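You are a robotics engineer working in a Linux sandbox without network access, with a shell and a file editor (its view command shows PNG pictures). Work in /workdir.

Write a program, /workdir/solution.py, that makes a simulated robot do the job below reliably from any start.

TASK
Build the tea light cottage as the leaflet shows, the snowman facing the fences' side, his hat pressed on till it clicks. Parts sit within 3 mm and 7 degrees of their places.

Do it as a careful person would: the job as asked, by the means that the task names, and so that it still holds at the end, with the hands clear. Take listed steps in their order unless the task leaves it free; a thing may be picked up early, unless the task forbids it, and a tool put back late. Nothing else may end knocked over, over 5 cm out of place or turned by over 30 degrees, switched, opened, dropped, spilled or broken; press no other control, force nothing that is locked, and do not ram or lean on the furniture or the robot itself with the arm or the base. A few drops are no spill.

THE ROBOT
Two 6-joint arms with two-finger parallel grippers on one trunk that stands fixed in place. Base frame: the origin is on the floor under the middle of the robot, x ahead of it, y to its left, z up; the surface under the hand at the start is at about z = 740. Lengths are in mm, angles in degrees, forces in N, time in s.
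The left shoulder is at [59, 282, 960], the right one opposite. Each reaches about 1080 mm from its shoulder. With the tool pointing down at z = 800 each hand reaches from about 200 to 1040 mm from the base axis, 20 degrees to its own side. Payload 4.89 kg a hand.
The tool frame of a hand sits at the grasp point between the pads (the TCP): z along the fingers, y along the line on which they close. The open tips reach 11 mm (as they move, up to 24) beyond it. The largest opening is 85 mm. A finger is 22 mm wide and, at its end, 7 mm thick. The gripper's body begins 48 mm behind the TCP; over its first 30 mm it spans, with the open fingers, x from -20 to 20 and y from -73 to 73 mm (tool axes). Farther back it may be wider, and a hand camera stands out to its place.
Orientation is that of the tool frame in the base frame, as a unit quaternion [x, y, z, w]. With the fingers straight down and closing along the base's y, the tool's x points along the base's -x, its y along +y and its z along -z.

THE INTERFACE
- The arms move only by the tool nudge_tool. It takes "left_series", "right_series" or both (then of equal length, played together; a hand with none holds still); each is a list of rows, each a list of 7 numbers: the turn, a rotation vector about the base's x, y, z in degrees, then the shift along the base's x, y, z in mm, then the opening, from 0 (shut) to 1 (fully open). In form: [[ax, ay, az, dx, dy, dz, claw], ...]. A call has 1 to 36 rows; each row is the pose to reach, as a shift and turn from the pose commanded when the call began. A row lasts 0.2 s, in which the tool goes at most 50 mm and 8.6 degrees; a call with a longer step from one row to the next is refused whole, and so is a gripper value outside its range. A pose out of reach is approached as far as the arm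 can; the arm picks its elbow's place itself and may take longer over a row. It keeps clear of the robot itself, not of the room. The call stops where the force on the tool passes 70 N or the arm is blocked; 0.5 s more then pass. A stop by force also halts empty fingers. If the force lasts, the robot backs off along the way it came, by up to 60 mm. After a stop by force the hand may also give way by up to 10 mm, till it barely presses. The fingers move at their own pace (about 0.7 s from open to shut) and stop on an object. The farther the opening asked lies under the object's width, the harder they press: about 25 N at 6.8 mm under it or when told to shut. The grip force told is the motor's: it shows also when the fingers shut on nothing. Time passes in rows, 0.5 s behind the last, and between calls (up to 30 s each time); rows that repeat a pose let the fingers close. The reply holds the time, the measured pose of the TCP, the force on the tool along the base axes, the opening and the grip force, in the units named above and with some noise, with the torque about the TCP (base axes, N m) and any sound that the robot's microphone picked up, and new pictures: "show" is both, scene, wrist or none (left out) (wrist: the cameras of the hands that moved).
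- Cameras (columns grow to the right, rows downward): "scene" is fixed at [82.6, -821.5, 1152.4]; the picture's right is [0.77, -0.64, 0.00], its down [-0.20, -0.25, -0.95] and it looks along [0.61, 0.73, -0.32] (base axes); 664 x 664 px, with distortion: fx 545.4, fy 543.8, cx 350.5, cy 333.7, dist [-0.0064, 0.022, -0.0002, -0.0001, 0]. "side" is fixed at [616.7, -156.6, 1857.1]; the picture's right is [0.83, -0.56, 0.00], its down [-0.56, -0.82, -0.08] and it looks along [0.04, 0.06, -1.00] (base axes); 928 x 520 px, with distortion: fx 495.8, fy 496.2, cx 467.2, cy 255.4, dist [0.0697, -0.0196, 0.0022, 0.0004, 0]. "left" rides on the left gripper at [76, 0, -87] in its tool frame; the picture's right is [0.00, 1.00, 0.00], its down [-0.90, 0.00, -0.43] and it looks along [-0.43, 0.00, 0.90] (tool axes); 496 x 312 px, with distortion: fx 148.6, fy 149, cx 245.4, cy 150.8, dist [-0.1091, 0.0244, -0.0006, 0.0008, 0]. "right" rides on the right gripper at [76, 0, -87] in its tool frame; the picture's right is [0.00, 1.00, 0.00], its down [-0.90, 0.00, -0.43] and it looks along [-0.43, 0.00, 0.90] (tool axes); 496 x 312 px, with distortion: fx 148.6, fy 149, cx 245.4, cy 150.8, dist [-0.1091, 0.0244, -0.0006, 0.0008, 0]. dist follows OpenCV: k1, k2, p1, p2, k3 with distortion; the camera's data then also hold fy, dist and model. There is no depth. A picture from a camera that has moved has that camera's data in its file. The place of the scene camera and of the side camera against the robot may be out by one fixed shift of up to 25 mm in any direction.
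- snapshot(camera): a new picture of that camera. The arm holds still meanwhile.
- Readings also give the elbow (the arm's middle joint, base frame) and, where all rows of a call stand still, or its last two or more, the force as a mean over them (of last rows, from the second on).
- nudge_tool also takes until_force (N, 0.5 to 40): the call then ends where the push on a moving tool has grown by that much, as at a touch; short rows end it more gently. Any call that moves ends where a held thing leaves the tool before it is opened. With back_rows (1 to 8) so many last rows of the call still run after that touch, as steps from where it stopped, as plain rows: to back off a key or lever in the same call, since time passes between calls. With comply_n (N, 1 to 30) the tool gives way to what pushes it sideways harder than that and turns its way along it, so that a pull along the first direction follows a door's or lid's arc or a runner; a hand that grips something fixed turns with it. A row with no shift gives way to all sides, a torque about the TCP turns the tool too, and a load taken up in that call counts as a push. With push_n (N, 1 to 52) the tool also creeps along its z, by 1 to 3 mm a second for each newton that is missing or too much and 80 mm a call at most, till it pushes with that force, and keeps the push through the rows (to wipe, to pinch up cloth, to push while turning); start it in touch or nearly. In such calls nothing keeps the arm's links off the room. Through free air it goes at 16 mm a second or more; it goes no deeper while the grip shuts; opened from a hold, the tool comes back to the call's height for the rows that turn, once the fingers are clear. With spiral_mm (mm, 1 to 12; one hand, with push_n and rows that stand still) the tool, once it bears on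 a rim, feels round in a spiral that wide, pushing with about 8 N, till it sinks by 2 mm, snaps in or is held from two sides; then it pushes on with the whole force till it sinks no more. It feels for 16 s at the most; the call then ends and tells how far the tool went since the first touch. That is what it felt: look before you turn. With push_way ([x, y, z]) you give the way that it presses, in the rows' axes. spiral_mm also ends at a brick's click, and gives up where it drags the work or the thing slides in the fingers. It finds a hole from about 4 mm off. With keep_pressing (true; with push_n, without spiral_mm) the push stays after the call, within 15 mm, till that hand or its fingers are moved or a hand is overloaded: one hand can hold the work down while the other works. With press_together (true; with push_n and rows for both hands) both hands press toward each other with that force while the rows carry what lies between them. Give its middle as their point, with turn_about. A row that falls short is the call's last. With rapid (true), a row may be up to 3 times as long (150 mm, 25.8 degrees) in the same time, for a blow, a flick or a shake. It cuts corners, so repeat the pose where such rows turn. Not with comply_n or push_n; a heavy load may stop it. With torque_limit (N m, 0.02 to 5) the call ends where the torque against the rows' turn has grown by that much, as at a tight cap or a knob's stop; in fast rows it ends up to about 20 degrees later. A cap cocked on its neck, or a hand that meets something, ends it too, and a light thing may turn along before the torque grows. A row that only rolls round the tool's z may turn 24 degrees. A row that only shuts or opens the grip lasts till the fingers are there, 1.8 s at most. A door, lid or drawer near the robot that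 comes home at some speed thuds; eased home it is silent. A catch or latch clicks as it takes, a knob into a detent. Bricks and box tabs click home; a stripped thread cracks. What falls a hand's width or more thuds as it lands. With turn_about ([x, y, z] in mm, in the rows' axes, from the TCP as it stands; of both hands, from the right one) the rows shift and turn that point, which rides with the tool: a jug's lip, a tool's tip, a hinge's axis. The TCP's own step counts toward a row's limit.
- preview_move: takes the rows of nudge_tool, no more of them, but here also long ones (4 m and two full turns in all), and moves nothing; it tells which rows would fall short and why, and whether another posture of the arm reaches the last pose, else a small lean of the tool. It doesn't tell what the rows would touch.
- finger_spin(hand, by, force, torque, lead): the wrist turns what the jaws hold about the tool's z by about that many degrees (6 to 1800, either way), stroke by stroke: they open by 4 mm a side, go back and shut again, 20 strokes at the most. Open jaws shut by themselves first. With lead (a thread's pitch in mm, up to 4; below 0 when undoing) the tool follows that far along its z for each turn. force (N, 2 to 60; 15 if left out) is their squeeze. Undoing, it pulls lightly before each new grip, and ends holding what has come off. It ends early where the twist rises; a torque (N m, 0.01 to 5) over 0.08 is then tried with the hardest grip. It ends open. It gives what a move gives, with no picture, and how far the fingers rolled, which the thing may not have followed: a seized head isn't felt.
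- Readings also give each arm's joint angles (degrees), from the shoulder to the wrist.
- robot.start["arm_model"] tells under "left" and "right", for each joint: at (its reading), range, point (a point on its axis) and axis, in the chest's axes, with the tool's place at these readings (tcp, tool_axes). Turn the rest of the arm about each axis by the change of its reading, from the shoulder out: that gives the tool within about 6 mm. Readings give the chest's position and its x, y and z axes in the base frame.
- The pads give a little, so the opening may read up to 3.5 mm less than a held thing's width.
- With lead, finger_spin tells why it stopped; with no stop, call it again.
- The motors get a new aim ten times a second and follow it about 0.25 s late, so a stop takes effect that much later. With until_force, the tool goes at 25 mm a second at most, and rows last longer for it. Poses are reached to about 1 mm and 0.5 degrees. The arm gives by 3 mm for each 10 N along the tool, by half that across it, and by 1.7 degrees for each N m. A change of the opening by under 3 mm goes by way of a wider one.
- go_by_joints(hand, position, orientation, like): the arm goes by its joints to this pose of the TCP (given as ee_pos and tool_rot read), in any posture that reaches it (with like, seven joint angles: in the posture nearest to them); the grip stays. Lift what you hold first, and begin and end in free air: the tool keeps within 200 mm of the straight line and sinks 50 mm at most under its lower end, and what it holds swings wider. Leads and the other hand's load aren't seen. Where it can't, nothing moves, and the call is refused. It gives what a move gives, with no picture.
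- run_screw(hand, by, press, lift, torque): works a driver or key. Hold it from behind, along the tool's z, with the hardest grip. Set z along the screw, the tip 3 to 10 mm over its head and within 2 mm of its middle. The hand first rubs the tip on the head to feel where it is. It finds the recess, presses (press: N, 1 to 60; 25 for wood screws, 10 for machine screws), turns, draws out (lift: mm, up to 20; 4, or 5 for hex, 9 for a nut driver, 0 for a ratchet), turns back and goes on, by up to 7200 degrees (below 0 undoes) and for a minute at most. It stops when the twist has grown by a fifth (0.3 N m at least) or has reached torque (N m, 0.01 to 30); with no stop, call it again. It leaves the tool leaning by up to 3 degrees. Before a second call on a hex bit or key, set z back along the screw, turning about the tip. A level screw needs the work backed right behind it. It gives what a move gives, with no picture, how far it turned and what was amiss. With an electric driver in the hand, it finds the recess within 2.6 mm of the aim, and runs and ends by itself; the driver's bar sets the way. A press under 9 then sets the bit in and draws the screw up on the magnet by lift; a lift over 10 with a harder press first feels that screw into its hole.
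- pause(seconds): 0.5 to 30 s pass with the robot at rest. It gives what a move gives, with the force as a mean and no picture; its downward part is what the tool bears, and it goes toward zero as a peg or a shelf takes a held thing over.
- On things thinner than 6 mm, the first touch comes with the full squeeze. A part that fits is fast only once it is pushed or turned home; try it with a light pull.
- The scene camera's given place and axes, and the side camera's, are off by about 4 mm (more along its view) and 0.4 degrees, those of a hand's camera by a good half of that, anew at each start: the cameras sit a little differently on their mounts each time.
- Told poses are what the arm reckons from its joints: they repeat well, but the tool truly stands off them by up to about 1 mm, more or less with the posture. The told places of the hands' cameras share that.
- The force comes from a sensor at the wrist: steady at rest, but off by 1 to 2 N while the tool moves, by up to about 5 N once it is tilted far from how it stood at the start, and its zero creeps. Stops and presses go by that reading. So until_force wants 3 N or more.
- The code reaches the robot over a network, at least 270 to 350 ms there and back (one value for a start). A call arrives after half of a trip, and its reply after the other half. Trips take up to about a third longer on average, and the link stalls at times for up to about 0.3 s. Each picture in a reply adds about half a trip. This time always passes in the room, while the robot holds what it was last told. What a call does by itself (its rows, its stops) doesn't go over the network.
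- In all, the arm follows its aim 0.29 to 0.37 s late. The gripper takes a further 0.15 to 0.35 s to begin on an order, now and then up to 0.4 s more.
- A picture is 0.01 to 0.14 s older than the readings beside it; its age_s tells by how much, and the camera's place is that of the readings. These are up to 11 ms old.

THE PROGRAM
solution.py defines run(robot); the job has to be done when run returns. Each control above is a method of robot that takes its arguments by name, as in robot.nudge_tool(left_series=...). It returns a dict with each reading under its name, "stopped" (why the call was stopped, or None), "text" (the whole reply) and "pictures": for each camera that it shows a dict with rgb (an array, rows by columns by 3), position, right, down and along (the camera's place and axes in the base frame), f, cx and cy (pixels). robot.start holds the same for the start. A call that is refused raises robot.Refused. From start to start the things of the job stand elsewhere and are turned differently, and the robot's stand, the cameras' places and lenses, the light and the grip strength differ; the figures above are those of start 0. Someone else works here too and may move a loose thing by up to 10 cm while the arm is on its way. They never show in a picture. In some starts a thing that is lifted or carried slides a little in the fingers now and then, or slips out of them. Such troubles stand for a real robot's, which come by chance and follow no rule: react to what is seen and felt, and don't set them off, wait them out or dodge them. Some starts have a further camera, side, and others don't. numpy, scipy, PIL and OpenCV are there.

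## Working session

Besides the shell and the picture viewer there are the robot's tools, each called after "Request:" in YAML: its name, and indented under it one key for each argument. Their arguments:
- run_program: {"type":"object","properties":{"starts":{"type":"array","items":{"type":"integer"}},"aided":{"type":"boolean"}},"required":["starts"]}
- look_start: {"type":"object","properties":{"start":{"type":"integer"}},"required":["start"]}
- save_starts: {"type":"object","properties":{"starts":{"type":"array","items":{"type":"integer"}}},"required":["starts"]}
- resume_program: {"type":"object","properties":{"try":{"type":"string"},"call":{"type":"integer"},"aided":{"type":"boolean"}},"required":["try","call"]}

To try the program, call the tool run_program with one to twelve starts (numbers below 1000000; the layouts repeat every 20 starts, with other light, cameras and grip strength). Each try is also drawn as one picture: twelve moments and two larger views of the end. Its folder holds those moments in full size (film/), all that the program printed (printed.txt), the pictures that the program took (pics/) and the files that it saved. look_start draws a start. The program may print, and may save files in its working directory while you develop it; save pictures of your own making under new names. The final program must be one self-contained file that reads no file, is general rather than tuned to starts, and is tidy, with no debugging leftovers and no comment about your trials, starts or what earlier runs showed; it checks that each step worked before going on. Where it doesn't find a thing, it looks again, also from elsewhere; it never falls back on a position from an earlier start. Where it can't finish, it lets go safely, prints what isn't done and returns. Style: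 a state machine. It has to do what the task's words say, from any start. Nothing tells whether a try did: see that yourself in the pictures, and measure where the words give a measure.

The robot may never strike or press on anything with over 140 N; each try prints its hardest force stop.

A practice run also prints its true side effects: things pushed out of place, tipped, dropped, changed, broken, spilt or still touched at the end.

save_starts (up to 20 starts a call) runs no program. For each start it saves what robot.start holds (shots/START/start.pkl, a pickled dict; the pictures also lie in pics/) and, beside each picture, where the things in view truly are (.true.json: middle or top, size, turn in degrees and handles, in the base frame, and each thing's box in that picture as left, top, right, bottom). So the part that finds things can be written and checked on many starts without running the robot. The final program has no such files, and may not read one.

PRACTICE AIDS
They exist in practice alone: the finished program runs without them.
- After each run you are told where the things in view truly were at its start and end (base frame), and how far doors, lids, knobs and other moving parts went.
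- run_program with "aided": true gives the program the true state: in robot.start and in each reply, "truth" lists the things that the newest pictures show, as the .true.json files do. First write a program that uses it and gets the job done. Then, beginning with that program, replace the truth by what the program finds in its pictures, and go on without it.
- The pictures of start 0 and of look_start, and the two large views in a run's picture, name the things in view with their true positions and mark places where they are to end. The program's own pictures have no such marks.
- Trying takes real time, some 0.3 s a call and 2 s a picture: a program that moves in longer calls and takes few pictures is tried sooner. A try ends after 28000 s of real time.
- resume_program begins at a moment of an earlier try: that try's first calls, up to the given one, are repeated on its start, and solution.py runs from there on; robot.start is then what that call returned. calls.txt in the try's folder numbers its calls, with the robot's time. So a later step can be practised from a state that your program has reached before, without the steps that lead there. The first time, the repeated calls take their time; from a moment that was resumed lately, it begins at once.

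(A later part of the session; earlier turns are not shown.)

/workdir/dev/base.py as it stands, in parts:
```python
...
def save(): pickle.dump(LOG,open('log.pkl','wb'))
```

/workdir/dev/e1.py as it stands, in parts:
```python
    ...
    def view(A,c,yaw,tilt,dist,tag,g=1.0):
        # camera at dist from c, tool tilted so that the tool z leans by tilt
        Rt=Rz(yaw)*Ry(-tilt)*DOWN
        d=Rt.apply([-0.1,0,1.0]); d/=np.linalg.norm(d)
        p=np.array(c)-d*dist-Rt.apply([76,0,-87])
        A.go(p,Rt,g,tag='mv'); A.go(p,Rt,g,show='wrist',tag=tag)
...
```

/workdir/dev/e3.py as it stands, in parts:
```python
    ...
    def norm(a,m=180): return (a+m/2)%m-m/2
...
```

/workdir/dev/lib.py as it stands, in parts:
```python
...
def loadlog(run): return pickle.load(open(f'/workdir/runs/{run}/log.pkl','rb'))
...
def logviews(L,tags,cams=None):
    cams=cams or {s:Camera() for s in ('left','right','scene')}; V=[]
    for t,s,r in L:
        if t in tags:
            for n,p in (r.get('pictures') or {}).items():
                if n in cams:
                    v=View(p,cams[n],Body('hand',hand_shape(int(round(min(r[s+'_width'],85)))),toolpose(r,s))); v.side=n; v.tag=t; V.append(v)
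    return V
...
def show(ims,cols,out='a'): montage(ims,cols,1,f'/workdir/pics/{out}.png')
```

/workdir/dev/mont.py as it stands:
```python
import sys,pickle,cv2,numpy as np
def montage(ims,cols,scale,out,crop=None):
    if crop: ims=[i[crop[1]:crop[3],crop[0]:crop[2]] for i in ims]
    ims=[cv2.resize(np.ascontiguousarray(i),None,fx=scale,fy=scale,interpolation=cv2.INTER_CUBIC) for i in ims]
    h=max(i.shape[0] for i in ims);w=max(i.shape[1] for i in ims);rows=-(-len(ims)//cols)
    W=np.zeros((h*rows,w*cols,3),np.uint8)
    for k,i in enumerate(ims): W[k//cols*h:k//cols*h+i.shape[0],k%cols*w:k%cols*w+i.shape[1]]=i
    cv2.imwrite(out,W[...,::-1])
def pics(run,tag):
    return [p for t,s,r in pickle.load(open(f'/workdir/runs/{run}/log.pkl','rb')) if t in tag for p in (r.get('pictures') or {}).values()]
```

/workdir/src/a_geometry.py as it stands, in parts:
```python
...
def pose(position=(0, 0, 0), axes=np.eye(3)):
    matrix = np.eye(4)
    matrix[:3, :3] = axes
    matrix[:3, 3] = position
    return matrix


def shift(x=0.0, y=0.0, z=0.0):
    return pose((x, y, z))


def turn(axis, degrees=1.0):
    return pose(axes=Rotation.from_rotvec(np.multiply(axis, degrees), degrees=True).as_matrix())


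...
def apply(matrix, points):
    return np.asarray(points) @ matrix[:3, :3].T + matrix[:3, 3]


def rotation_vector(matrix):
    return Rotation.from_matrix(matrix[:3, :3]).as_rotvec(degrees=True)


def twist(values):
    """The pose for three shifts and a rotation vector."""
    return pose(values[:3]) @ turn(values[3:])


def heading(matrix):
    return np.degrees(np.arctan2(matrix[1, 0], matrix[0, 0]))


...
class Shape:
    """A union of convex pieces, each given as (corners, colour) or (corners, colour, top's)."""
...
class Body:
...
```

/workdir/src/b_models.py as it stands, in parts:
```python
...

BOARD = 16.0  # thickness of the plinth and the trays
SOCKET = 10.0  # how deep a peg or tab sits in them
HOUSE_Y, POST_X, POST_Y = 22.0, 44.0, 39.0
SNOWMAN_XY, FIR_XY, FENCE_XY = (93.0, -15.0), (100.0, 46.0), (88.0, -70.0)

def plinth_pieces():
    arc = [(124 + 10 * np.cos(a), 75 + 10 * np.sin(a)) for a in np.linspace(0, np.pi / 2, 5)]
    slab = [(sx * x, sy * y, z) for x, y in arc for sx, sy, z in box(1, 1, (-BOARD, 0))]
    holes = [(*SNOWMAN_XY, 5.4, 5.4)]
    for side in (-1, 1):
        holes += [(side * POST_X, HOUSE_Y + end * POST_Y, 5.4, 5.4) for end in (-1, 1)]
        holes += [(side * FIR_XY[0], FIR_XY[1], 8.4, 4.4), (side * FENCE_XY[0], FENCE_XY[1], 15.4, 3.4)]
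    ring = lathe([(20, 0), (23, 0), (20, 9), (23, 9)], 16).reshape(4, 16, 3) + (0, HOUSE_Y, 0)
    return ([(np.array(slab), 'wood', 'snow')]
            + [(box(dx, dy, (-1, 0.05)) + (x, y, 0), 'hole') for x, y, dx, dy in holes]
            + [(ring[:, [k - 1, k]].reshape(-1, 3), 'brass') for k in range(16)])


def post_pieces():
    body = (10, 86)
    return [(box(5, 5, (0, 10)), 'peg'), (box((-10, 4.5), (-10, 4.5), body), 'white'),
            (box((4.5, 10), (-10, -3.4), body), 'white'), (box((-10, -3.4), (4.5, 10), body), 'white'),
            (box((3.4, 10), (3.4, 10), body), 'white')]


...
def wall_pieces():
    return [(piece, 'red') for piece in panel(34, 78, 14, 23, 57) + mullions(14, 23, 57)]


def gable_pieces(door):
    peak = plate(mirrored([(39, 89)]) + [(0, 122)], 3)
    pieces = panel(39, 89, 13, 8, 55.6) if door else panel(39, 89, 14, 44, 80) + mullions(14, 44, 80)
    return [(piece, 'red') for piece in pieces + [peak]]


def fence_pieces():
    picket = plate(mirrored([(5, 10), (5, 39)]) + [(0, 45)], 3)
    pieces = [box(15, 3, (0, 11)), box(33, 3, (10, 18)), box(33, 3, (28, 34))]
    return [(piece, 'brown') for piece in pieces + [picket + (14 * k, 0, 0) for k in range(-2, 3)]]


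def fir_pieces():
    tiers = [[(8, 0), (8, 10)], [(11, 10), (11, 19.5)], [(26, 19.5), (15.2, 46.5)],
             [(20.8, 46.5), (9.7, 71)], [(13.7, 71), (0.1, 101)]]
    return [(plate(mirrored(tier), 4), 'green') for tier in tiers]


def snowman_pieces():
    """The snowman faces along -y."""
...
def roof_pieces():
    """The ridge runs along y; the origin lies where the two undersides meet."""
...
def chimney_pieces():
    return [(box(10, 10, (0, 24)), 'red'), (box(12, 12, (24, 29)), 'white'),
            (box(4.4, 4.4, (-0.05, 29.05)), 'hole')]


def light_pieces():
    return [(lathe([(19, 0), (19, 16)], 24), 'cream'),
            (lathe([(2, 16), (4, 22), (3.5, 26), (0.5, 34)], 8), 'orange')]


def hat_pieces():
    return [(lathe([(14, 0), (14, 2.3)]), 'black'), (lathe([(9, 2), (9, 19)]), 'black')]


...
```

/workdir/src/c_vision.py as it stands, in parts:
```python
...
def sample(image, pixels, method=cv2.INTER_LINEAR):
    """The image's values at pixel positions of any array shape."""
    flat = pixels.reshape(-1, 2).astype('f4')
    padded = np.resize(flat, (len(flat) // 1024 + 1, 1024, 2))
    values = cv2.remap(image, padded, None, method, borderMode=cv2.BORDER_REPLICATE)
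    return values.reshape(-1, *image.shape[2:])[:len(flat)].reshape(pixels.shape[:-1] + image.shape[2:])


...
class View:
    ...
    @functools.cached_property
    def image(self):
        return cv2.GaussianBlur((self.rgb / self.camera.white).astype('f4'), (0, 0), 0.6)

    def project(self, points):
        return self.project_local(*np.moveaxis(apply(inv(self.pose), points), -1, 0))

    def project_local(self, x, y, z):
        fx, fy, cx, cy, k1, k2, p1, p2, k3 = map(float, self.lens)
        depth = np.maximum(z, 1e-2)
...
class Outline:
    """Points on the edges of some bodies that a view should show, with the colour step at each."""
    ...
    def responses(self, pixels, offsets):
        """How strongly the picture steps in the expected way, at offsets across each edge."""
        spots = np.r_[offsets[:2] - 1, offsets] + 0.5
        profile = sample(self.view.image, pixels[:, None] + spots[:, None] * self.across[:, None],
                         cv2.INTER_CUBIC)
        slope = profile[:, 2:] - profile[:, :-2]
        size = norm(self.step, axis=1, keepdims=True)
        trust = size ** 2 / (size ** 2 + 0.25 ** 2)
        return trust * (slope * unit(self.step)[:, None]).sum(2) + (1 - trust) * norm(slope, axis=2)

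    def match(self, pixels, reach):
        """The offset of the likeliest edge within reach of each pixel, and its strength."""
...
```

View /workdir/pics/a.png

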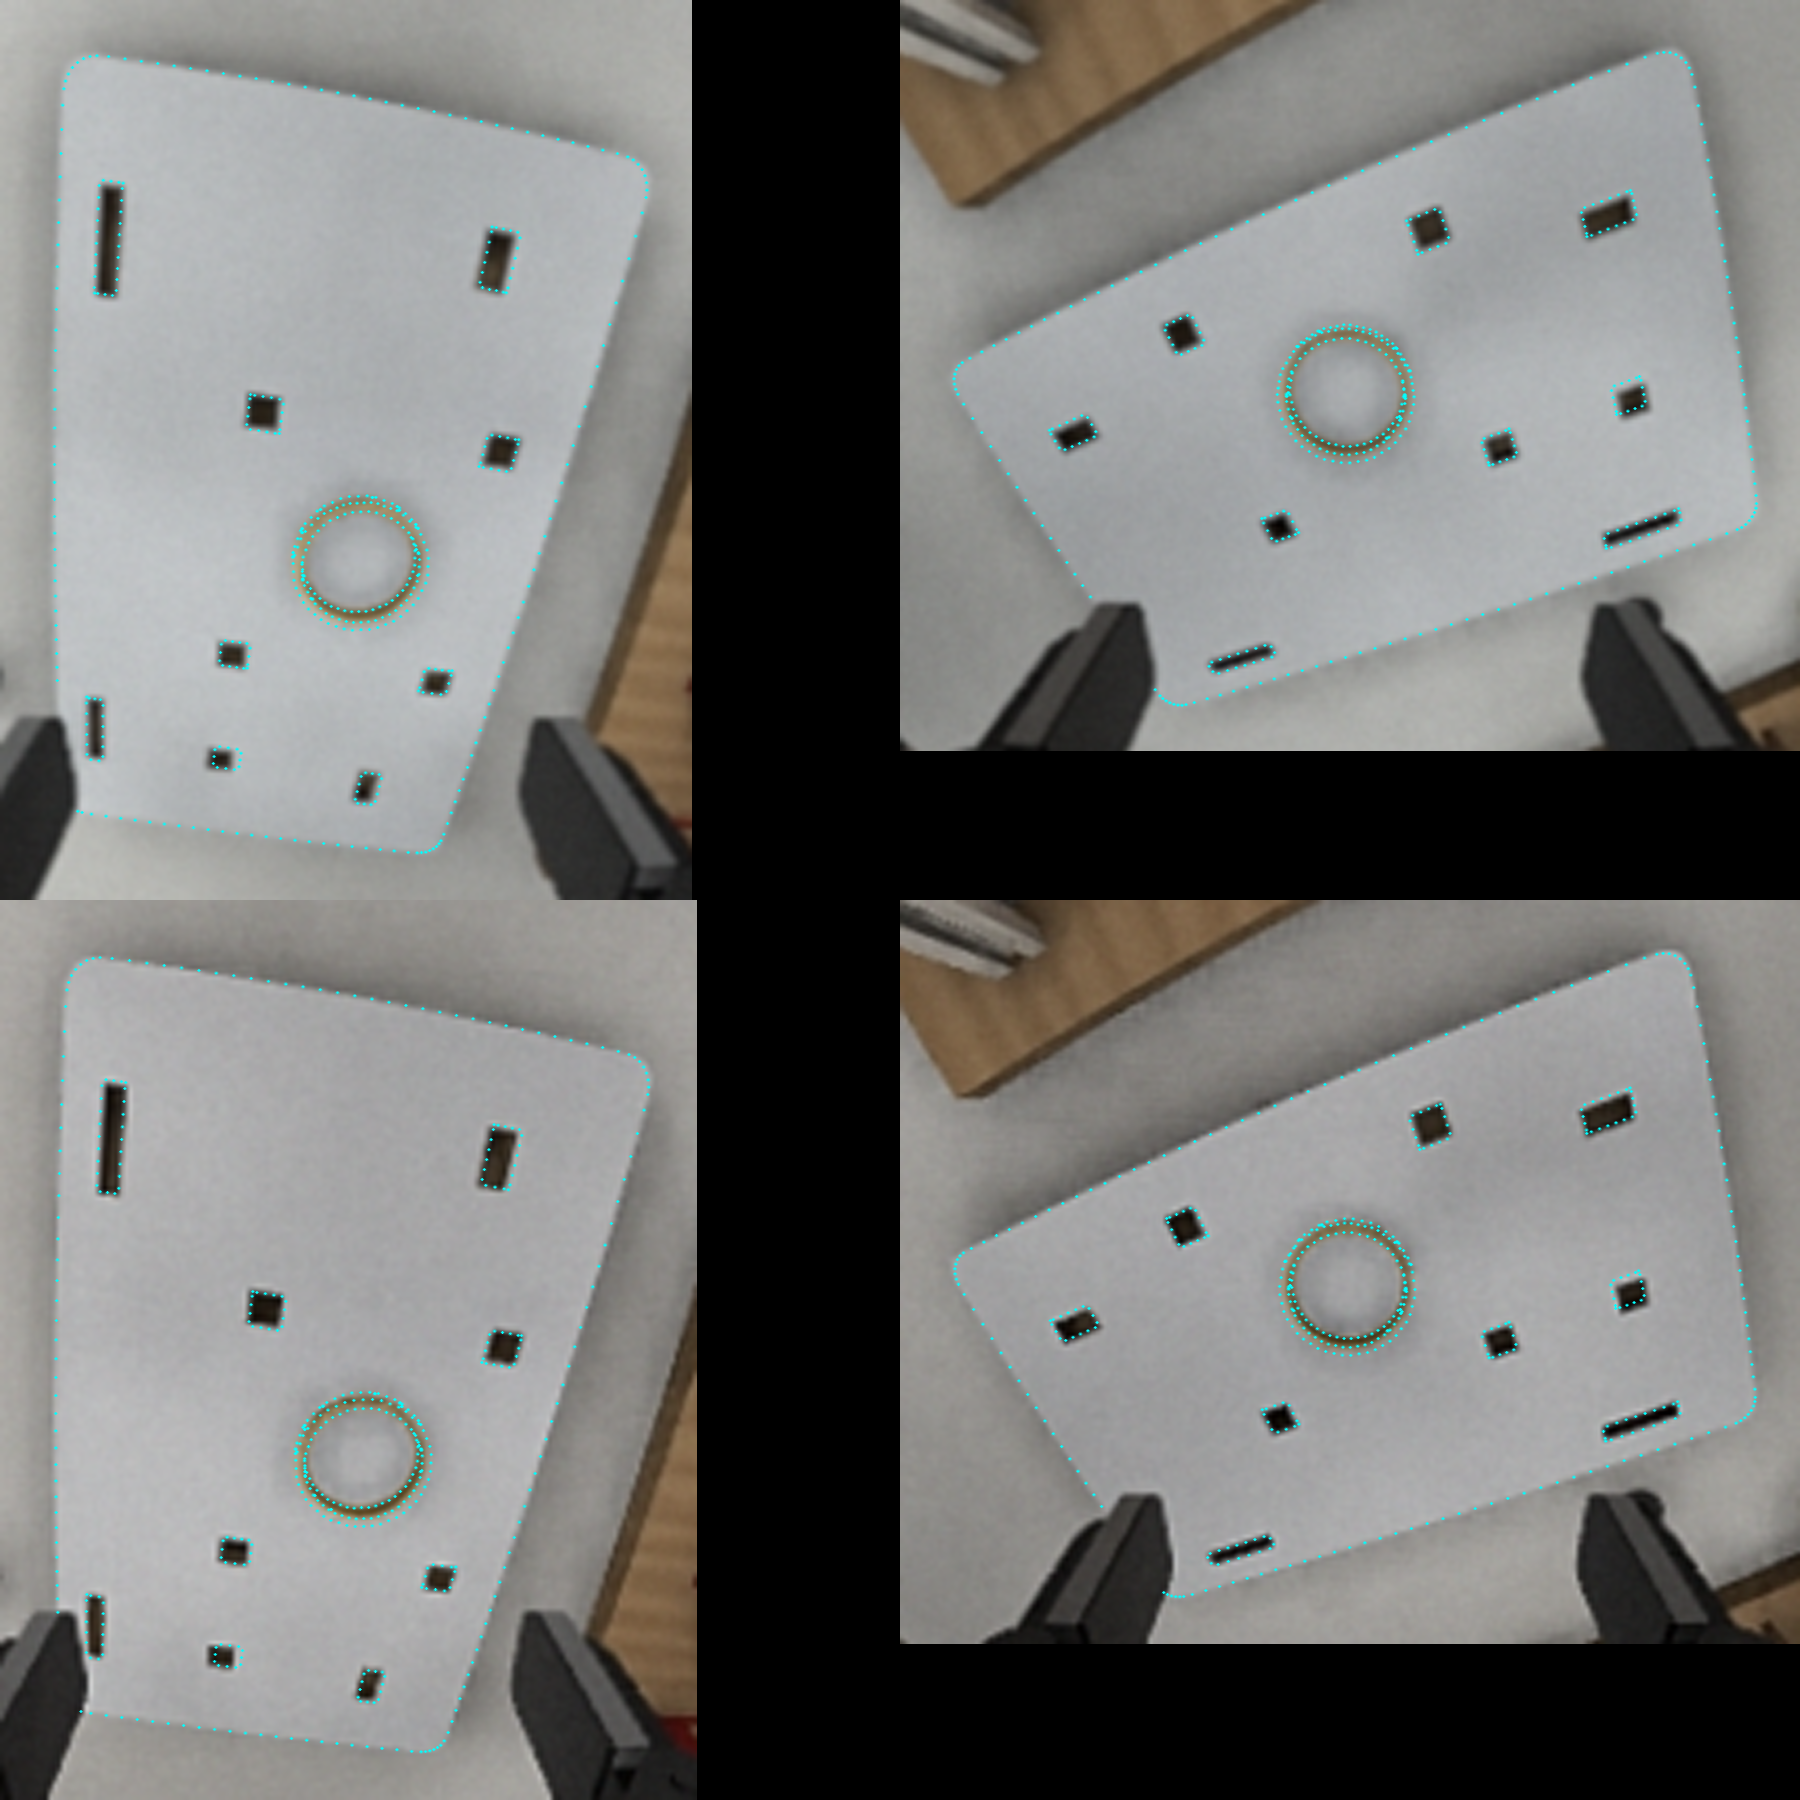

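```bash
cd /workdir/dev; cat > t2.py <<'EOF'
from lib import *
from scipy.optimize import least_squares
S=Shape(plinth_pieces())
def corr(b,V,reach=1.5):
    out=[]
    for v in V:
        O=Outline([b],v,[]); px=v.project(O.points)
        if len(px)<5: continue
        m,s=O.match(px,reach); k=s>0.04
        out.append((v,apply(inv(b.pose),O.points[k]),(px+m[:,None]*O.across)[k],O.across[k]))
    return out
for s in (0,1,2,3,4,5,6,8,9,14,17,19):
    L=loadlog(f'007_start{s}'); T=[t for t in L[0][2]['truth'] if 'plinth' in t['name']][0]
    for side in ('left','right'):
        V=[v for v in logviews(L,['calib','survey']) if v.side==side]
        b=Body('plinth',S,shift(*T['centre'][:2],756)@turn(Z,T['yaw']))
        fit([b],V,[],(10,10,0,0,0,5),mount_spread=(3,3,8,.5,.5,.5),reaches=(6,4,2.5,1.5,1.5))
        m=V[0].camera.mount.copy(); C=corr(b,V); P0=b.pose.copy(); l0=V[0].lens
        def res(x):
            V[0].camera.mount=m@twist(x[:6]); P=shift(*x[6:9])@P0@turn(Z,x[9]); r=[]
            for v,pl,px,n in C:
                v.lens=(l0[0]*(1+x[10]/100),l0[1]*(1+x[10]/100))+l0[2:]
                r.append(((v.project(apply(P,pl))-px)*n).sum(1))
            return np.r_[np.concatenate(r),x[8]*10]
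        r0=res(np.zeros(11)); o=least_squares(res,np.zeros(11),loss='cauchy',f_scale=.3,diff_step=None); res(o.x)
        m2=V[0].camera.mount
        print(s,side[0],np.r_[b.pose[:2,3]-T['centre'][:2],(heading(b.pose)-T['yaw']+180)%360-180],'m',m[:3,3],rotation_vector(m),'mad %.3f'%np.median(abs(r0)),'| f%+.2f%%'%o.x[10],m2[:3,3],rotation_vector(m2),'%.3f'%np.median(abs(o.fun)),l0[0])
EOF
python3 t2.py
```

```text
0 l [-0.35 -1.03  0.13] m [ 1.58 -1.02 11.79] [-0.1  -0.35 -0.1 ] mad 0.471 | f+0.13% [ 1.76 -1.11 11.78] [-0.11 -0.38 -0.08] 0.457 148.6
0 r [ 0.35 -0.85  0.15] m [-1.07 -1.74 -0.58] [-0.07  0.2   0.14] mad 0.493 | f-1.88% [-0.51 -0.37  4.03] [0.29 0.06 0.19] 0.472 148.6
1 l [ 0.03  0.84 -0.15] m [-2.61 -3.89  6.12] [-0.56  0.25  0.18] mad 0.511 | f-0.02% [-2.62 -4.01  6.33] [-0.56  0.26  0.12] 0.512 148.6
1 r [-0.44  0.24 -0.23] m [-1.6  -1.92  6.84] [-0.21  0.49  0.17] mad 0.544 | f-0.74% [-0.67  2.2   1.19] [-0.05  0.32  0.23] 0.512 148.6
2 l [ 0.19  0.47 -0.11] m [ 1.98 -1.08  5.9 ] [-0.36  0.24  0.1 ] mad 0.466 | f-1.03% [ 1.73 -0.19  8.41] [-0.11  0.3   0.03] 0.453 148.6
2 r [-0.04  0.01 -0.32] m [ 0.09 -0.92  3.5 ] [-0.27  0.3  -0.01] mad 0.541 | f-0.34% [ 1.15  3.09 -4.97] [-0.36  0.09 -0.02] 0.505 148.6
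3 l [-0.94  0.47 -0.48] m [ 1.56 -2.33  6.4 ] [-0.34  0.19 -0.02] mad 0.468 | f-0.08% [ 1.26 -2.27  6.71] [-0.31  0.25 -0.01] 0.473 148.6
3 r [-0.7  -0.46 -0.44] m [-1.37  1.33  1.98] [-0.03  0.17  0.31] mad 0.508 | f-1.14% [-1.39  2.22  4.87] [0.23 0.13 0.38] 0.483 148.6
4 l [ 0.95 -0.25  0.28] m [ 3.63 -1.43  2.92] [-0.21  0.02 -0.04] mad 0.453 | f-0.65% [ 3.38 -1.02  4.57] [-0.08  0.09 -0.09] 0.440 148.6
4 r [ 1.56 -0.46  0.21] m [-0.3   0.5   3.25] [-0.08  0.46  0.05] mad 0.543 | f-0.09% [ 0.29  4.64 -5.92] [-0.16  0.34  0.06] 0.509 148.6
5 l [-0.03 -0.94 -0.06] m [ 1.52 -0.5   5.81] [-0.16 -0.08  0.  ] mad 0.434 | f-0.28% [ 1.32 -0.29  6.57] [-0.1  -0.04 -0.  ] 0.432 148.6
5 r [ 0.53 -1.16 -0.1 ] m [0.73 0.41 7.39] [-0.13  0.11 -0.09] mad 0.528 | f-1.27% [ 0.95  1.47 10.33] [ 0.14  0.06 -0.06] 0.502 148.6
6 l [-0.98 -0.56 -0.35] m [ 1.9  -2.59  4.9 ] [-0.18 -0.11 -0.4 ] mad 0.550 | f-0.77% [ 1.9  -1.88  6.86] [ 0.03 -0.07 -0.46] 0.557 148.6
6 r [-0.45 -1.34 -0.61] m [-0.63 -2.35  4.83] [0.06 0.25 0.01] mad 0.495 | f-0.84% [-0.52 -1.69  6.91] [0.24 0.2  0.06] 0.485 148.6
8 l [-0.03  1.19  0.46] m [ 1.27 -0.48  6.52] [-0.33 -0.04 -0.05] mad 0.502 | f-0.59% [ 1.24 -0.08  8.07] [-0.2  -0.01 -0.09] 0.490 148.6
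8 r [-0.78  0.99  0.38] m [1.1  1.54 3.97] [-0.05  0.35  0.17] mad 0.511 | f-0.84% [ 1.79  5.27 -0.87] [0.07 0.19 0.22] 0.490 148.6
9 l [ 0.6   0.25 -0.1 ] m [ 0.31 -3.4   6.28] [ 0.44 -0.35 -0.15] mad 0.469 | f-0.82% [ 0.02 -2.28  8.3 ] [ 0.72 -0.28 -0.15] 0.456 148.6
9 r [-0.44  0.42 -0.01] m [0.11 0.01 2.97] [0.21 0.38 0.25] mad 0.466 | f-1.15% [0.53 0.89 5.71] [0.45 0.26 0.3 ] 0.455 148.6
14 l [-1.01  0.31  0.57] m [ 1.43  2.77 -3.14] [ 0.6  -0.23 -0.33] mad 0.658 | f+2.14% [ 2.34  0.25 -8.23] [-0.02 -0.45 -0.31] 0.650 148.6
14 r [-1.32 -0.64  0.39] m [-2.06 -5.26  5.88] [-0.23  0.13  0.07] mad 0.472 | f-0.14% [-2.01 -5.02  6.34] [-0.16  0.13  0.09] 0.468 148.6
17 l [-0.55  0.04  0.29] m [-0.98 -1.41  5.92] [-0.23  0.05 -0.11] mad 0.462 | f+0.72% [-0.36 -1.85  4.42] [-0.33 -0.06 -0.11] 0.452 148.6
17 r [-0.04  0.18  0.34] m [-0.19  0.31  4.43] [0.06 0.01 0.2 ] mad 0.450 | f-0.45% [-0.01  0.73  5.54] [ 0.18 -0.03  0.22] 0.449 148.6
19 l [-0.19  1.25  0.06] m [ 1.04 -1.95 11.86] [-0.03 -0.17  0.1 ] mad 0.469 | f-0.04% [ 0.98 -1.79 12.03] [ 0.01 -0.17  0.1 ] 0.467 148.6
19 r [-0.39  1.64  0.2 ] m [ 0.52 -0.61 13.12] [ 0.13  0.41 -0.03] mad 0.502 | f-0.86% [ 0.66 -0.23 15.17] [ 0.25  0.37 -0.03] 0.497 148.6
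```

```bash
cd /workdir/dev; cat > t3.py <<'EOF'
from lib import *
S=Shape(plinth_pieces())
ims=[];acc=[]
for s in (0,1,3,5,8,9,17):
    L=loadlog(f'007_start{s}'); T=[t for t in L[0][2]['truth'] if 'plinth' in t['name']][0]
    for side in ('left','right'):
        V=[v for v in logviews(L,['calib','survey']) if v.side==side]
        b=Body('plinth',S,shift(*T['centre'][:2],756)@turn(Z,T['yaw']))
        fit([b],V,[],(10,10,0,0,0,5),mount_spread=(3,3,8,.5,.5,.5),reaches=(6,4,2.5,1.5,1.5))
        tot=[]
        for v in V:
            if v.tag!='calib': continue
            g=np.stack(np.meshgrid(np.arange(-145,145,.25),np.arange(95,-95,-.25)),-1); P=np.dstack([g,0*g[...,0]])
            px=v.project(apply(b.pose,P)); im=sample(v.rgb.astype('f4'),px,cv2.INTER_CUBIC)
            im=im/np.median(im[300:500,300:800].reshape(-1,3),0)*200
            tot.append(im)
        acc+=tot
A=np.median(np.array(acc,'f4'),0); np.save('/tmp/pl.npy',A)
im=A.clip(0,255).astype('uint8')
O=[e for e in S.edges if abs(e[0][2])<.1 and abs(e[1][2])<.1]
im=cv2.resize(im,None,fx=1.6,fy=1.6)
for a,c in O: cv2.line(im,*[tuple(int(round(q)) for q in (((p[0]+145)*4+.5)*1.6-.5,((95-p[1])*4+.5)*1.6-.5)) for p in (a,c)],(0,255,255),1)
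show([im],1)
G=A.mean(2)
for k in range(1,10):
    c=S.hubs[k]; i,j=int((95-c[1])*4),int((c[0]+145)*4); w=int(S.spans[k]*4+10)
    d=G[i-50:i+51,j-w:j+w+1]; m=(d<(np.median(d[[0,-1]])+d.min())/2)
    yy,xx=np.nonzero(m); print(c[:2],np.array([(j-w+xx.mean())/4-145,95-(i-50+yy.mean())/4]),m.sum(1).max()/4,m.sum(0).max()/4)
EOF
python3 t3.py
```

```text
[ 93. -15.] [ 94.32 -17.77] 10.0 9.75
[-44. -17.] [-44.8  -17.83] 10.0 10.0
[-44.  61.] [-44.85  61.73] 10.0 10.0
[-100.   46.] [-99.66  44.79] 16.0 8.0
[-88. -70.] [-87.55 -69.5 ] 29.75 5.75
[ 44. -17.] [ 44.68 -17.84] 10.0 10.0
[44. 61.] [44.64 61.78] 10.0 9.75
[100.  46.] [99.32 44.85] 16.0 8.0
[ 88. -70.] [ 87.34 -69.5 ] 30.0 5.75
```

View /workdir/pics/a.png

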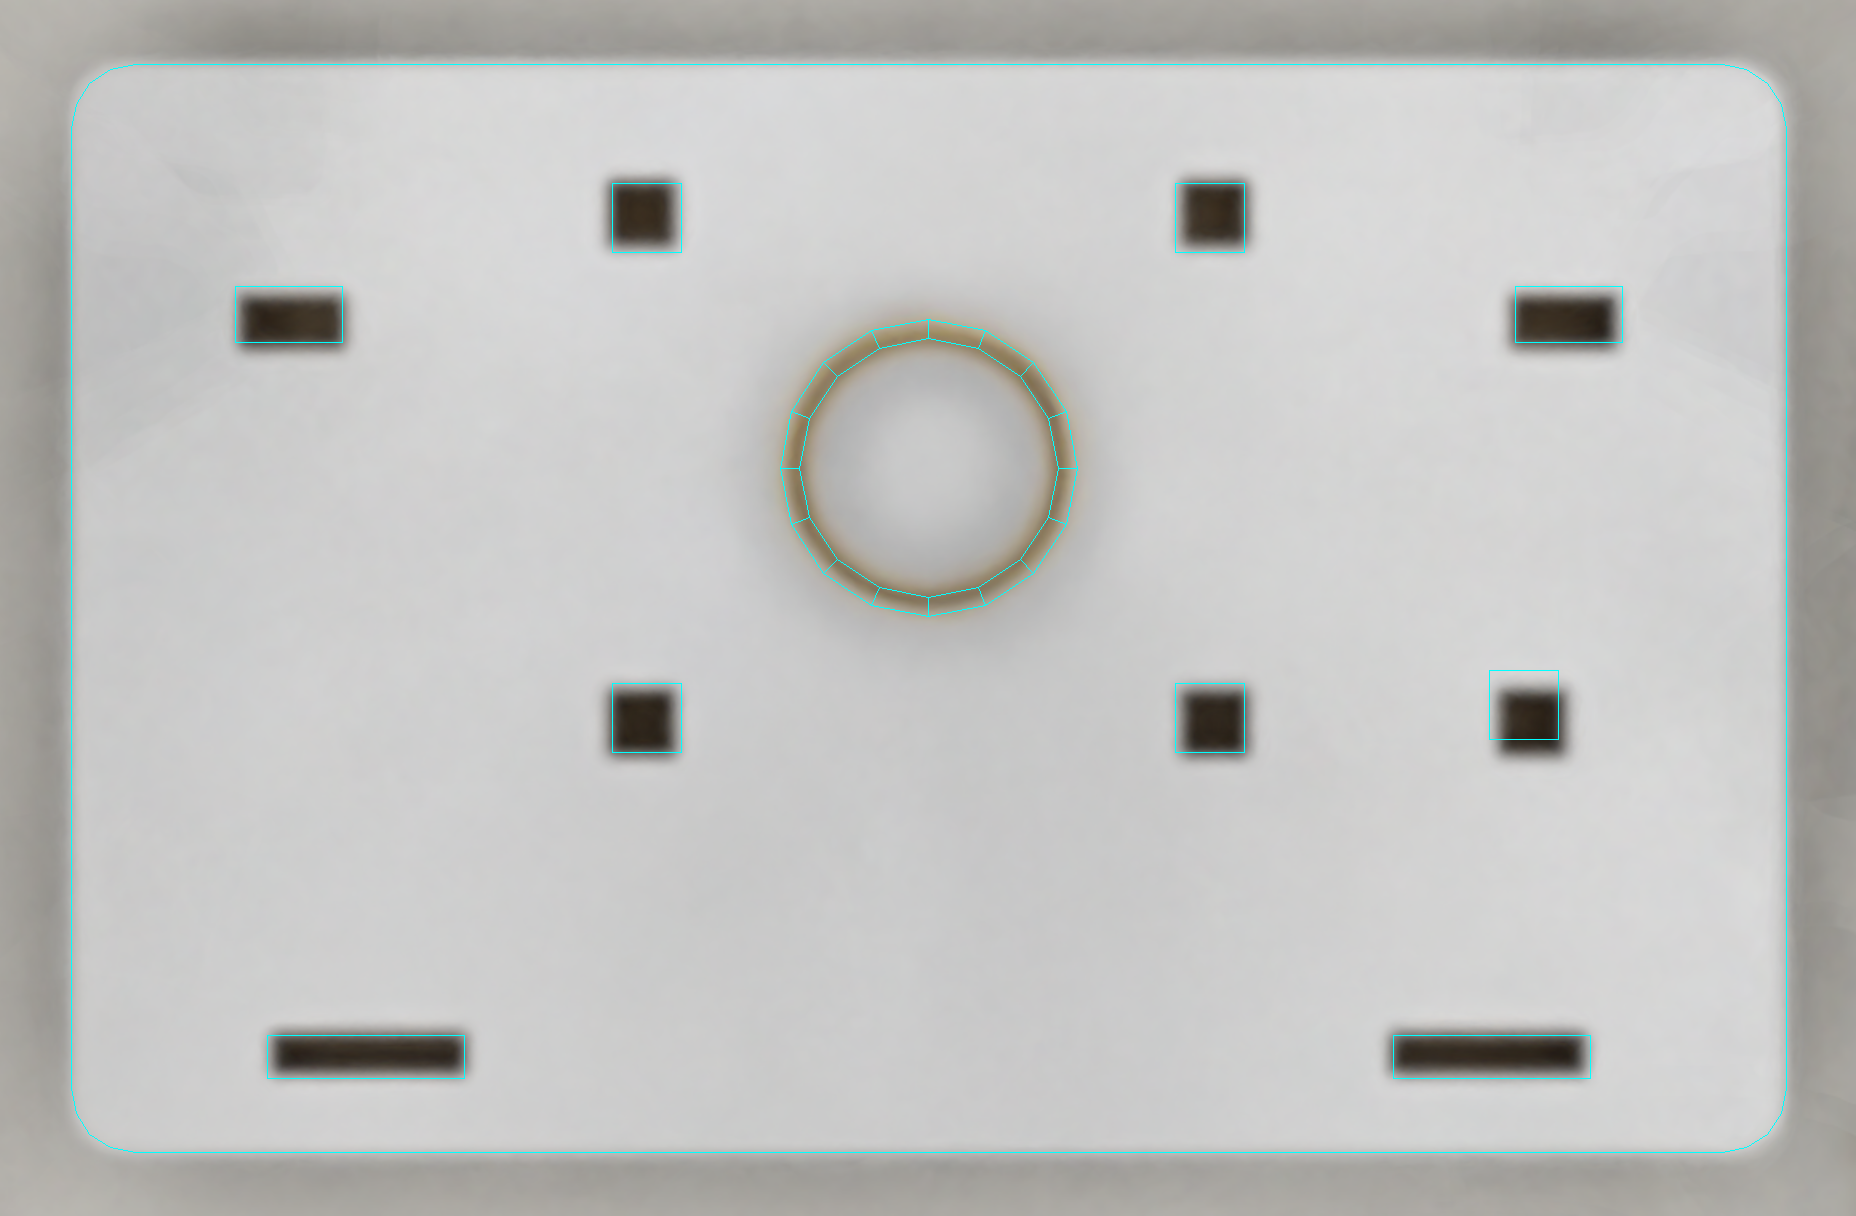

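```bash
cd /workdir/src; python3 - <<'EOF'
import re
s=open('b_models.py').read()
s=s.replace("22.0, 44.0, 39.0","22.0, 45.0, 40.0").replace("(93.0, -15.0), (100.0, 46.0)","(95.0, -18.0), (100.0, 45.0)")
open('b_models.py','w').write(s)
s=open('c_vision.py').read()
s=s.replace('''    def image(self):
        return cv2.GaussianBlur((self.rgb / self.camera.white).astype('f4'), (0, 0), 0.6)
''','''    def image(self):
        return cv2.GaussianBlur((self.rgb / self.camera.white).astype('f4'), (0, 0), 0.6)

    @functools.cached_property
    def light(self):
        """The picture in linear light, where blur leaves an edge in its place."""
        return cv2.GaussianBlur((self.rgb / self.camera.white).astype('f4') ** GAMMA, (0, 0), 0.6)
''')
s=s.replace('''sample(self.view.image, pixels[:, None]''','''sample(self.view.light, pixels[:, None]''')
s=s.replace('''        slope = profile[:, 2:] - profile[:, :-2]
''','''        level = np.maximum(profile.mean(1, keepdims=True), 0.03)
        slope = (profile[:, 2:] - profile[:, :-2]) / (GAMMA * level ** (1 - 1 / GAMMA))
''')
s=s.replace('''pictures

@functools''','''pictures

GAMMA = 2.2


@functools''')
open('c_vision.py','w').write(s)
EOF
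cd ../dev; python3 t2.py | head -14; sed -i 's/im=sample(v.rgb.astype(.f4.),px/im=sample((v.rgb.astype("f4")\/200)**2.2,px/' t3.py; python3 t3.py
```

```text
0 l [-0.39 -0.98  0.18] m [ 1.49 -1.11 11.29] [-0.11 -0.32 -0.1 ] mad 0.345 | f+0.06% [ 1.5  -1.2  11.25] [-0.12 -0.32 -0.11] 0.332 148.6
0 r [ 0.32 -0.65  0.19] m [-1.   -2.28 -0.95] [-0.17  0.16  0.12] mad 0.380 | f-1.16% [-0.7  -1.68  1.91] [0.   0.08 0.14] 0.364 148.6
1 l [ 0.19  0.81 -0.17] m [-2.19 -3.55  5.66] [-0.47  0.18  0.16] mad 0.356 | f-0.14% [-2.37  0.41 -2.28] [-0.47  0.23  0.1 ] 0.310 148.6
1 r [-0.35  0.39 -0.19] m [-1.32 -1.89  6.37] [-0.19  0.4   0.13] mad 0.423 | f-0.19% [-0.86  1.07  0.74] [-0.18  0.31  0.19] 0.376 148.6
2 l [ 0.28  0.44 -0.15] m [ 2.2  -1.07  5.57] [-0.36  0.21  0.11] mad 0.366 | f-0.50% [ 2.12 -0.7   6.83] [-0.24  0.24  0.08] 0.365 148.6
2 r [ 0.08  0.12 -0.26] m [ 0.51 -1.19  3.01] [-0.33  0.19 -0.08] mad 0.406 | f-0.39% [ 1.02  2.08 -2.78] [-0.33  0.08 -0.03] 0.353 148.6
3 l [-0.81  0.26 -0.44] m [ 1.63 -2.6   6.07] [-0.38  0.2  -0.05] mad 0.335 | f-0.05% [ 1.5  -2.59  6.27] [-0.36  0.23 -0.04] 0.326 148.6
3 r [-0.61 -0.5  -0.46] m [-1.02  1.26  1.48] [-0.05  0.11  0.3 ] mad 0.367 | f-0.86% [-0.97  1.8   3.7 ] [0.12 0.08 0.35] 0.344 148.6
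4 l [ 0.99 -0.25  0.25] m [ 3.67 -1.42  2.51] [-0.2   0.03 -0.03] mad 0.349 | f-0.19% [ 3.64 -1.38  3.07] [-0.17  0.04 -0.05] 0.342 148.6
4 r [ 1.6  -0.35  0.21] m [0.1  0.26 2.66] [-0.13  0.35  0.01] mad 0.397 | f-0.20% [ 0.33  3.14 -3.12] [-0.16  0.3   0.04] 0.359 148.6
5 l [-0.11 -0.96 -0.07] m [ 1.64 -0.96  5.34] [-0.26 -0.09 -0.  ] mad 0.338 | f-0.34% [ 1.5  -0.71  6.26] [-0.19 -0.06 -0.  ] 0.331 148.6
5 r [ 0.45 -0.99 -0.12] m [ 0.87 -0.18  7.05] [-0.26  0.04 -0.05] mad 0.373 | f-0.79% [1.01 0.13 8.97] [-0.16 -0.01 -0.03] 0.370 148.6
6 l [-1.03 -0.87 -0.39] m [ 2.   -2.61  4.59] [-0.17 -0.12 -0.35] mad 0.363 | f-0.57% [ 1.87 -2.09  6.05] [-0.03 -0.07 -0.38] 0.353 148.6
6 r [-0.39 -1.38 -0.57] m [-0.52 -2.69  4.31] [-0.02  0.21 -0.02] mad 0.371 | f-0.48% [-0.46 -2.42  5.51] [ 0.06  0.19 -0.01] 0.362 148.6
[ 95. -18.] [ 94.6  -17.98] 11.25 11.25
[-45. -18.] [-44.83 -17.9 ] 11.0 11.0
[-45.  62.] [-44.83  61.72] 11.25 11.25
[-100.   45.] [-99.7   44.83] 17.0 9.0
[-88. -70.] [-87.65 -69.66] 31.0 7.25
[ 45. -18.] [ 44.83 -17.91] 11.0 11.25
[45. 62.] [44.83 61.7 ] 11.0 11.0
[100.  45.] [99.63 44.82] 17.0 9.25
[ 88. -70.] [ 87.55 -69.73] 31.0 7.25
```

```bash
cd /workdir/dev; cat >> lib.py <<'EOF'
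SH={'plinth':plinth_pieces(),'post':post_pieces(),'side wall':wall_pieces(),'door':gable_pieces(1),'window':gable_pieces(0),'fence':fence_pieces(),'fir':fir_pieces(),'roof':roof_pieces(),'chimney':chimney_pieces(),'light':light_pieces(),'snowman':snowman_pieces(),'hat':hat_pieces()}
SH={k:Shape(v) for k,v in SH.items()}
def truthbodies(T):
    out=[]
    for t in T:
        k=[n for n in SH if n in t['name']]
        if not k: continue
        k=k[0]; S=SH[k]; P=shift(*t['centre'])@turn(Z,t['yaw'])@pose(-S.middle)
        if k=='plinth': P[2,3]=740+BOARD
        out.append(Body(k,S,P)); out[-1].t=t
    return out
EOF
cat > t4.py <<'EOF'
from lib import *
for s in (0,1,3,5,8):
    L=loadlog(f'007_start{s}'); B=truthbodies(L[0][2]['truth']); b=B[0]
    for side in ('left','right'):
        V=[v for v in logviews(L,['calib','survey']) if v.side==side]
        fit([b],V,[],(10,10,0,0,0,5),mount_spread=(3,3,8,.5,.5,.5),reaches=(6,4,2.5,1.5,1.5))
        r=[]
        for v in V:
            if v.tag=='calib':
                c=b.at(b.pose); fit([c],[v],[],(5,5,5,2,2,2),reaches=(2,1.5)); O=Outline([c],v,[]); m,st=O.match(v.project(O.points),1.5)
                loc=apply(inv(c.pose),O.points); rim=(abs(loc[:,0])>125)|(abs(loc[:,1])>80); hole=~rim&(abs(loc[:,2])<.2)&(norm(loc[:,:2]-(0,22),axis=1)>30)
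                sg=np.sign(O.step.sum(1))
                r.append((np.median((m*sg)[rim]),np.median(abs(m[rim])),np.median((m*sg)[hole]),np.median(abs(m[hole]))))
        print(s,side,np.mean(r,0),end=' ')
        for o in B:
            if o.name in (('door','window','side wall') if side=='left' else ('fir',)):
                c=o.at(o.pose); fit([c],V,B[:1]+[q for q in B[1:] if q is not o],(5,5,8,0,0,3),reaches=(5,3,2,1.5)); print(o.name[:4],c.pose[:3,3]-o.pose[:3,3],end=' ')
        print()
EOF
python3 t4.py
```

```text
0 left [-0.2   0.21  0.1   0.19] door [ 1.45 -1.17 -4.08] wind [ 1.17 -1.64 -4.05] side [ 0.32 -0.85 -4.47] side [-0.55 -1.99 -4.25] 
0 right [-0.16  0.18  0.1   0.2 ] fir [ 1.25 -0.9  -2.75] fir [ 1.57 -0.54 -3.11] 
1 left [-0.16  0.19  0.08  0.22] door [ 0.25  0.73 -3.53] wind [ 1.11  1.38 -5.04] side [ 0.49  0.74 -3.88] side [-0.56  0.55 -3.33] 
1 right [-0.18  0.19  0.12  0.22] fir [ 0.62  1.22 -2.86] fir [ 0.72  1.3  -3.53] 
3 left [-0.21  0.23  0.08  0.19] door [-0.63  0.12 -3.46] wind [ 0.55  1.33 -4.12] side [ 1.05  0.57 -5.69] side [ 1.39  2.15 -5.28] 
3 right [-0.18  0.19  0.09  0.19] fir [-0.77 -1.78 -2.17] fir [-0.57 -1.19 -2.06] 
5 left [-0.2   0.21  0.11  0.22] door [-1.  -1.5 -4.1] wind [ 0.55 -0.74 -4.62] side [-0.47 -1.18 -5.28] side [-0.4  -1.42 -5.02] 
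5 right [-0.2   0.2   0.08  0.22] fir [ 1.26 -1.58 -2.97] fir [ 0.25 -1.27 -3.  ] 
8 left [-0.17  0.18  0.08  0.26] door [-0.22  1.32  4.54] wind [ 1.18  1.11 -4.53] side [-0.53  1.22 -4.09] side [ 0.31  0.75 -3.82] 
8 right [-0.15  0.19  0.08  0.24] fir [ 0.82  0.99 -3.36] fir [ 1.46  1.22 -4.25] 
```

```bash
cd /workdir/src; python3 - <<'EOF'
s=open('b_models.py').read()
s=s.replace("BOARD = 16.0  # thickness of the plinth and the trays","PLINTH, TRAY = 20.0, 16.0  # their thickness").replace("(-BOARD, 0)","(-PLINTH, 0)")
s=s.replace("5.4, 5.4","5.5, 5.5").replace("8.4, 4.4","8.5, 4.5").replace("15.4, 3.4","15.5, 3.5").replace("(20, 9), (23, 9)","(20, 5), (23, 5)")
open('b_models.py','w').write(s)
EOF
cd ../dev; sed -i 's/740+BOARD/740+PLINTH/' lib.py; sed -i 's/,756)/,760)/' t2.py t3.py; python3 t4.py | head -6; python3 t2.py | cut -c1-90|head -12; python3 t3.py
```

```text
0 left [-0.2   0.21  0.03  0.2 ] door [ 0.48 -1.13 -0.31] wind [ 0.75 -1.72 -0.11] side [ 0.34 -0.9  -0.58] side [-0.46 -1.99 -0.4 ] 
0 right [-0.17  0.17  0.04  0.19] fir [ 0.85 -0.65  1.02] fir [ 0.83 -0.54  0.69] 
1 left [-0.16  0.18  0.04  0.21] door [0.41 0.68 0.33] wind [ 0.18  0.95 -0.8 ] side [ 0.61  0.79 -0.14] side [-0.07  1.   -0.5 ] 
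1 right [-0.19  0.19  0.05  0.23] fir [0.26 1.1  0.81] fir [0.33 1.26 0.33] 
3 left [-0.18  0.2   0.03  0.2 ] door [-1.22  0.12  0.47] wind [-0.84  0.67 -0.01] side [ 0.03  0.21 -0.88] side [ 0.09  0.7  -0.67] 
3 right [-0.17  0.18  0.04  0.18] fir [-1.16 -1.28  1.4 ] fir [-1.24 -0.83  1.42] 
0 l [-0.36 -0.97  0.18] m [1.43 0.79 7.72] [-0.06 -0.3  -0.09] mad 0.322 | f+0.08% [1.47 0
0 r [ 0.36 -0.62  0.19] m [-0.75 -0.69 -4.63] [-0.19  0.1   0.09] mad 0.356 | f-0.40% [-0.
1 l [ 0.24  0.8  -0.19] m [-2.09 -1.44  2.12] [-0.37  0.16  0.17] mad 0.337 | f+0.03% [-2.
1 r [-0.32  0.33 -0.23] m [-0.51 -0.17  2.7 ] [-0.2   0.23  0.12] mad 0.350 | f-0.14% [-0.
2 l [ 0.36  0.42 -0.18] m [2.3  1.16 2.02] [-0.23  0.19  0.13] mad 0.348 | f-0.18% [ 2.07 
2 r [ 0.11  0.09 -0.28] m [ 0.93  0.61 -0.42] [-0.31  0.09 -0.08] mad 0.337 | f-0.07% [ 1.
3 l [-0.76  0.22 -0.38] m [ 1.63 -0.88  2.52] [-0.35  0.21 -0.09] mad 0.312 | f-0.12% [ 1.
3 r [-0.61 -0.51 -0.41] m [-0.9   2.97 -2.05] [-0.04  0.08  0.27] mad 0.306 | f-0.41% [-0.
4 l [ 1.03 -0.26  0.25] m [ 3.64  0.54 -1.03] [-0.13  0.04 -0.02] mad 0.308 | f-0.01% [ 3.
4 r [ 1.59 -0.38  0.2 ] m [ 0.44  2.4  -0.81] [-0.02  0.27  0.01] mad 0.346 | f-0.04% [ 0.
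5 l [-0.13 -0.99 -0.08] m [1.82 0.53 1.76] [-0.3  -0.12 -0.  ] mad 0.326 | f-0.15% [1.73 0
5 r [ 0.48 -0.97 -0.15] m [1.11 1.16 3.39] [-0.33 -0.01 -0.06] mad 0.347 | f-1.13% [1.46 1
[ 95. -18.] [ 94.57 -18.03] 11.25 11.25
[-45. -18.] [-44.83 -17.99] 11.0 11.25
[-45.  62.] [-44.83  61.66] 11.25 11.25
[-100.   45.] [-99.69  44.83] 17.0 9.25
[-88. -70.] [-87.69 -69.7 ] 31.0 7.25
[ 45. -18.] [ 44.76 -17.96] 11.0 11.25
[45. 62.] [44.83 61.65] 11.0 11.0
[100.  45.] [99.59 44.76] 17.25 9.25
[ 88. -70.] [ 87.53 -69.81] 31.0 7.25
```

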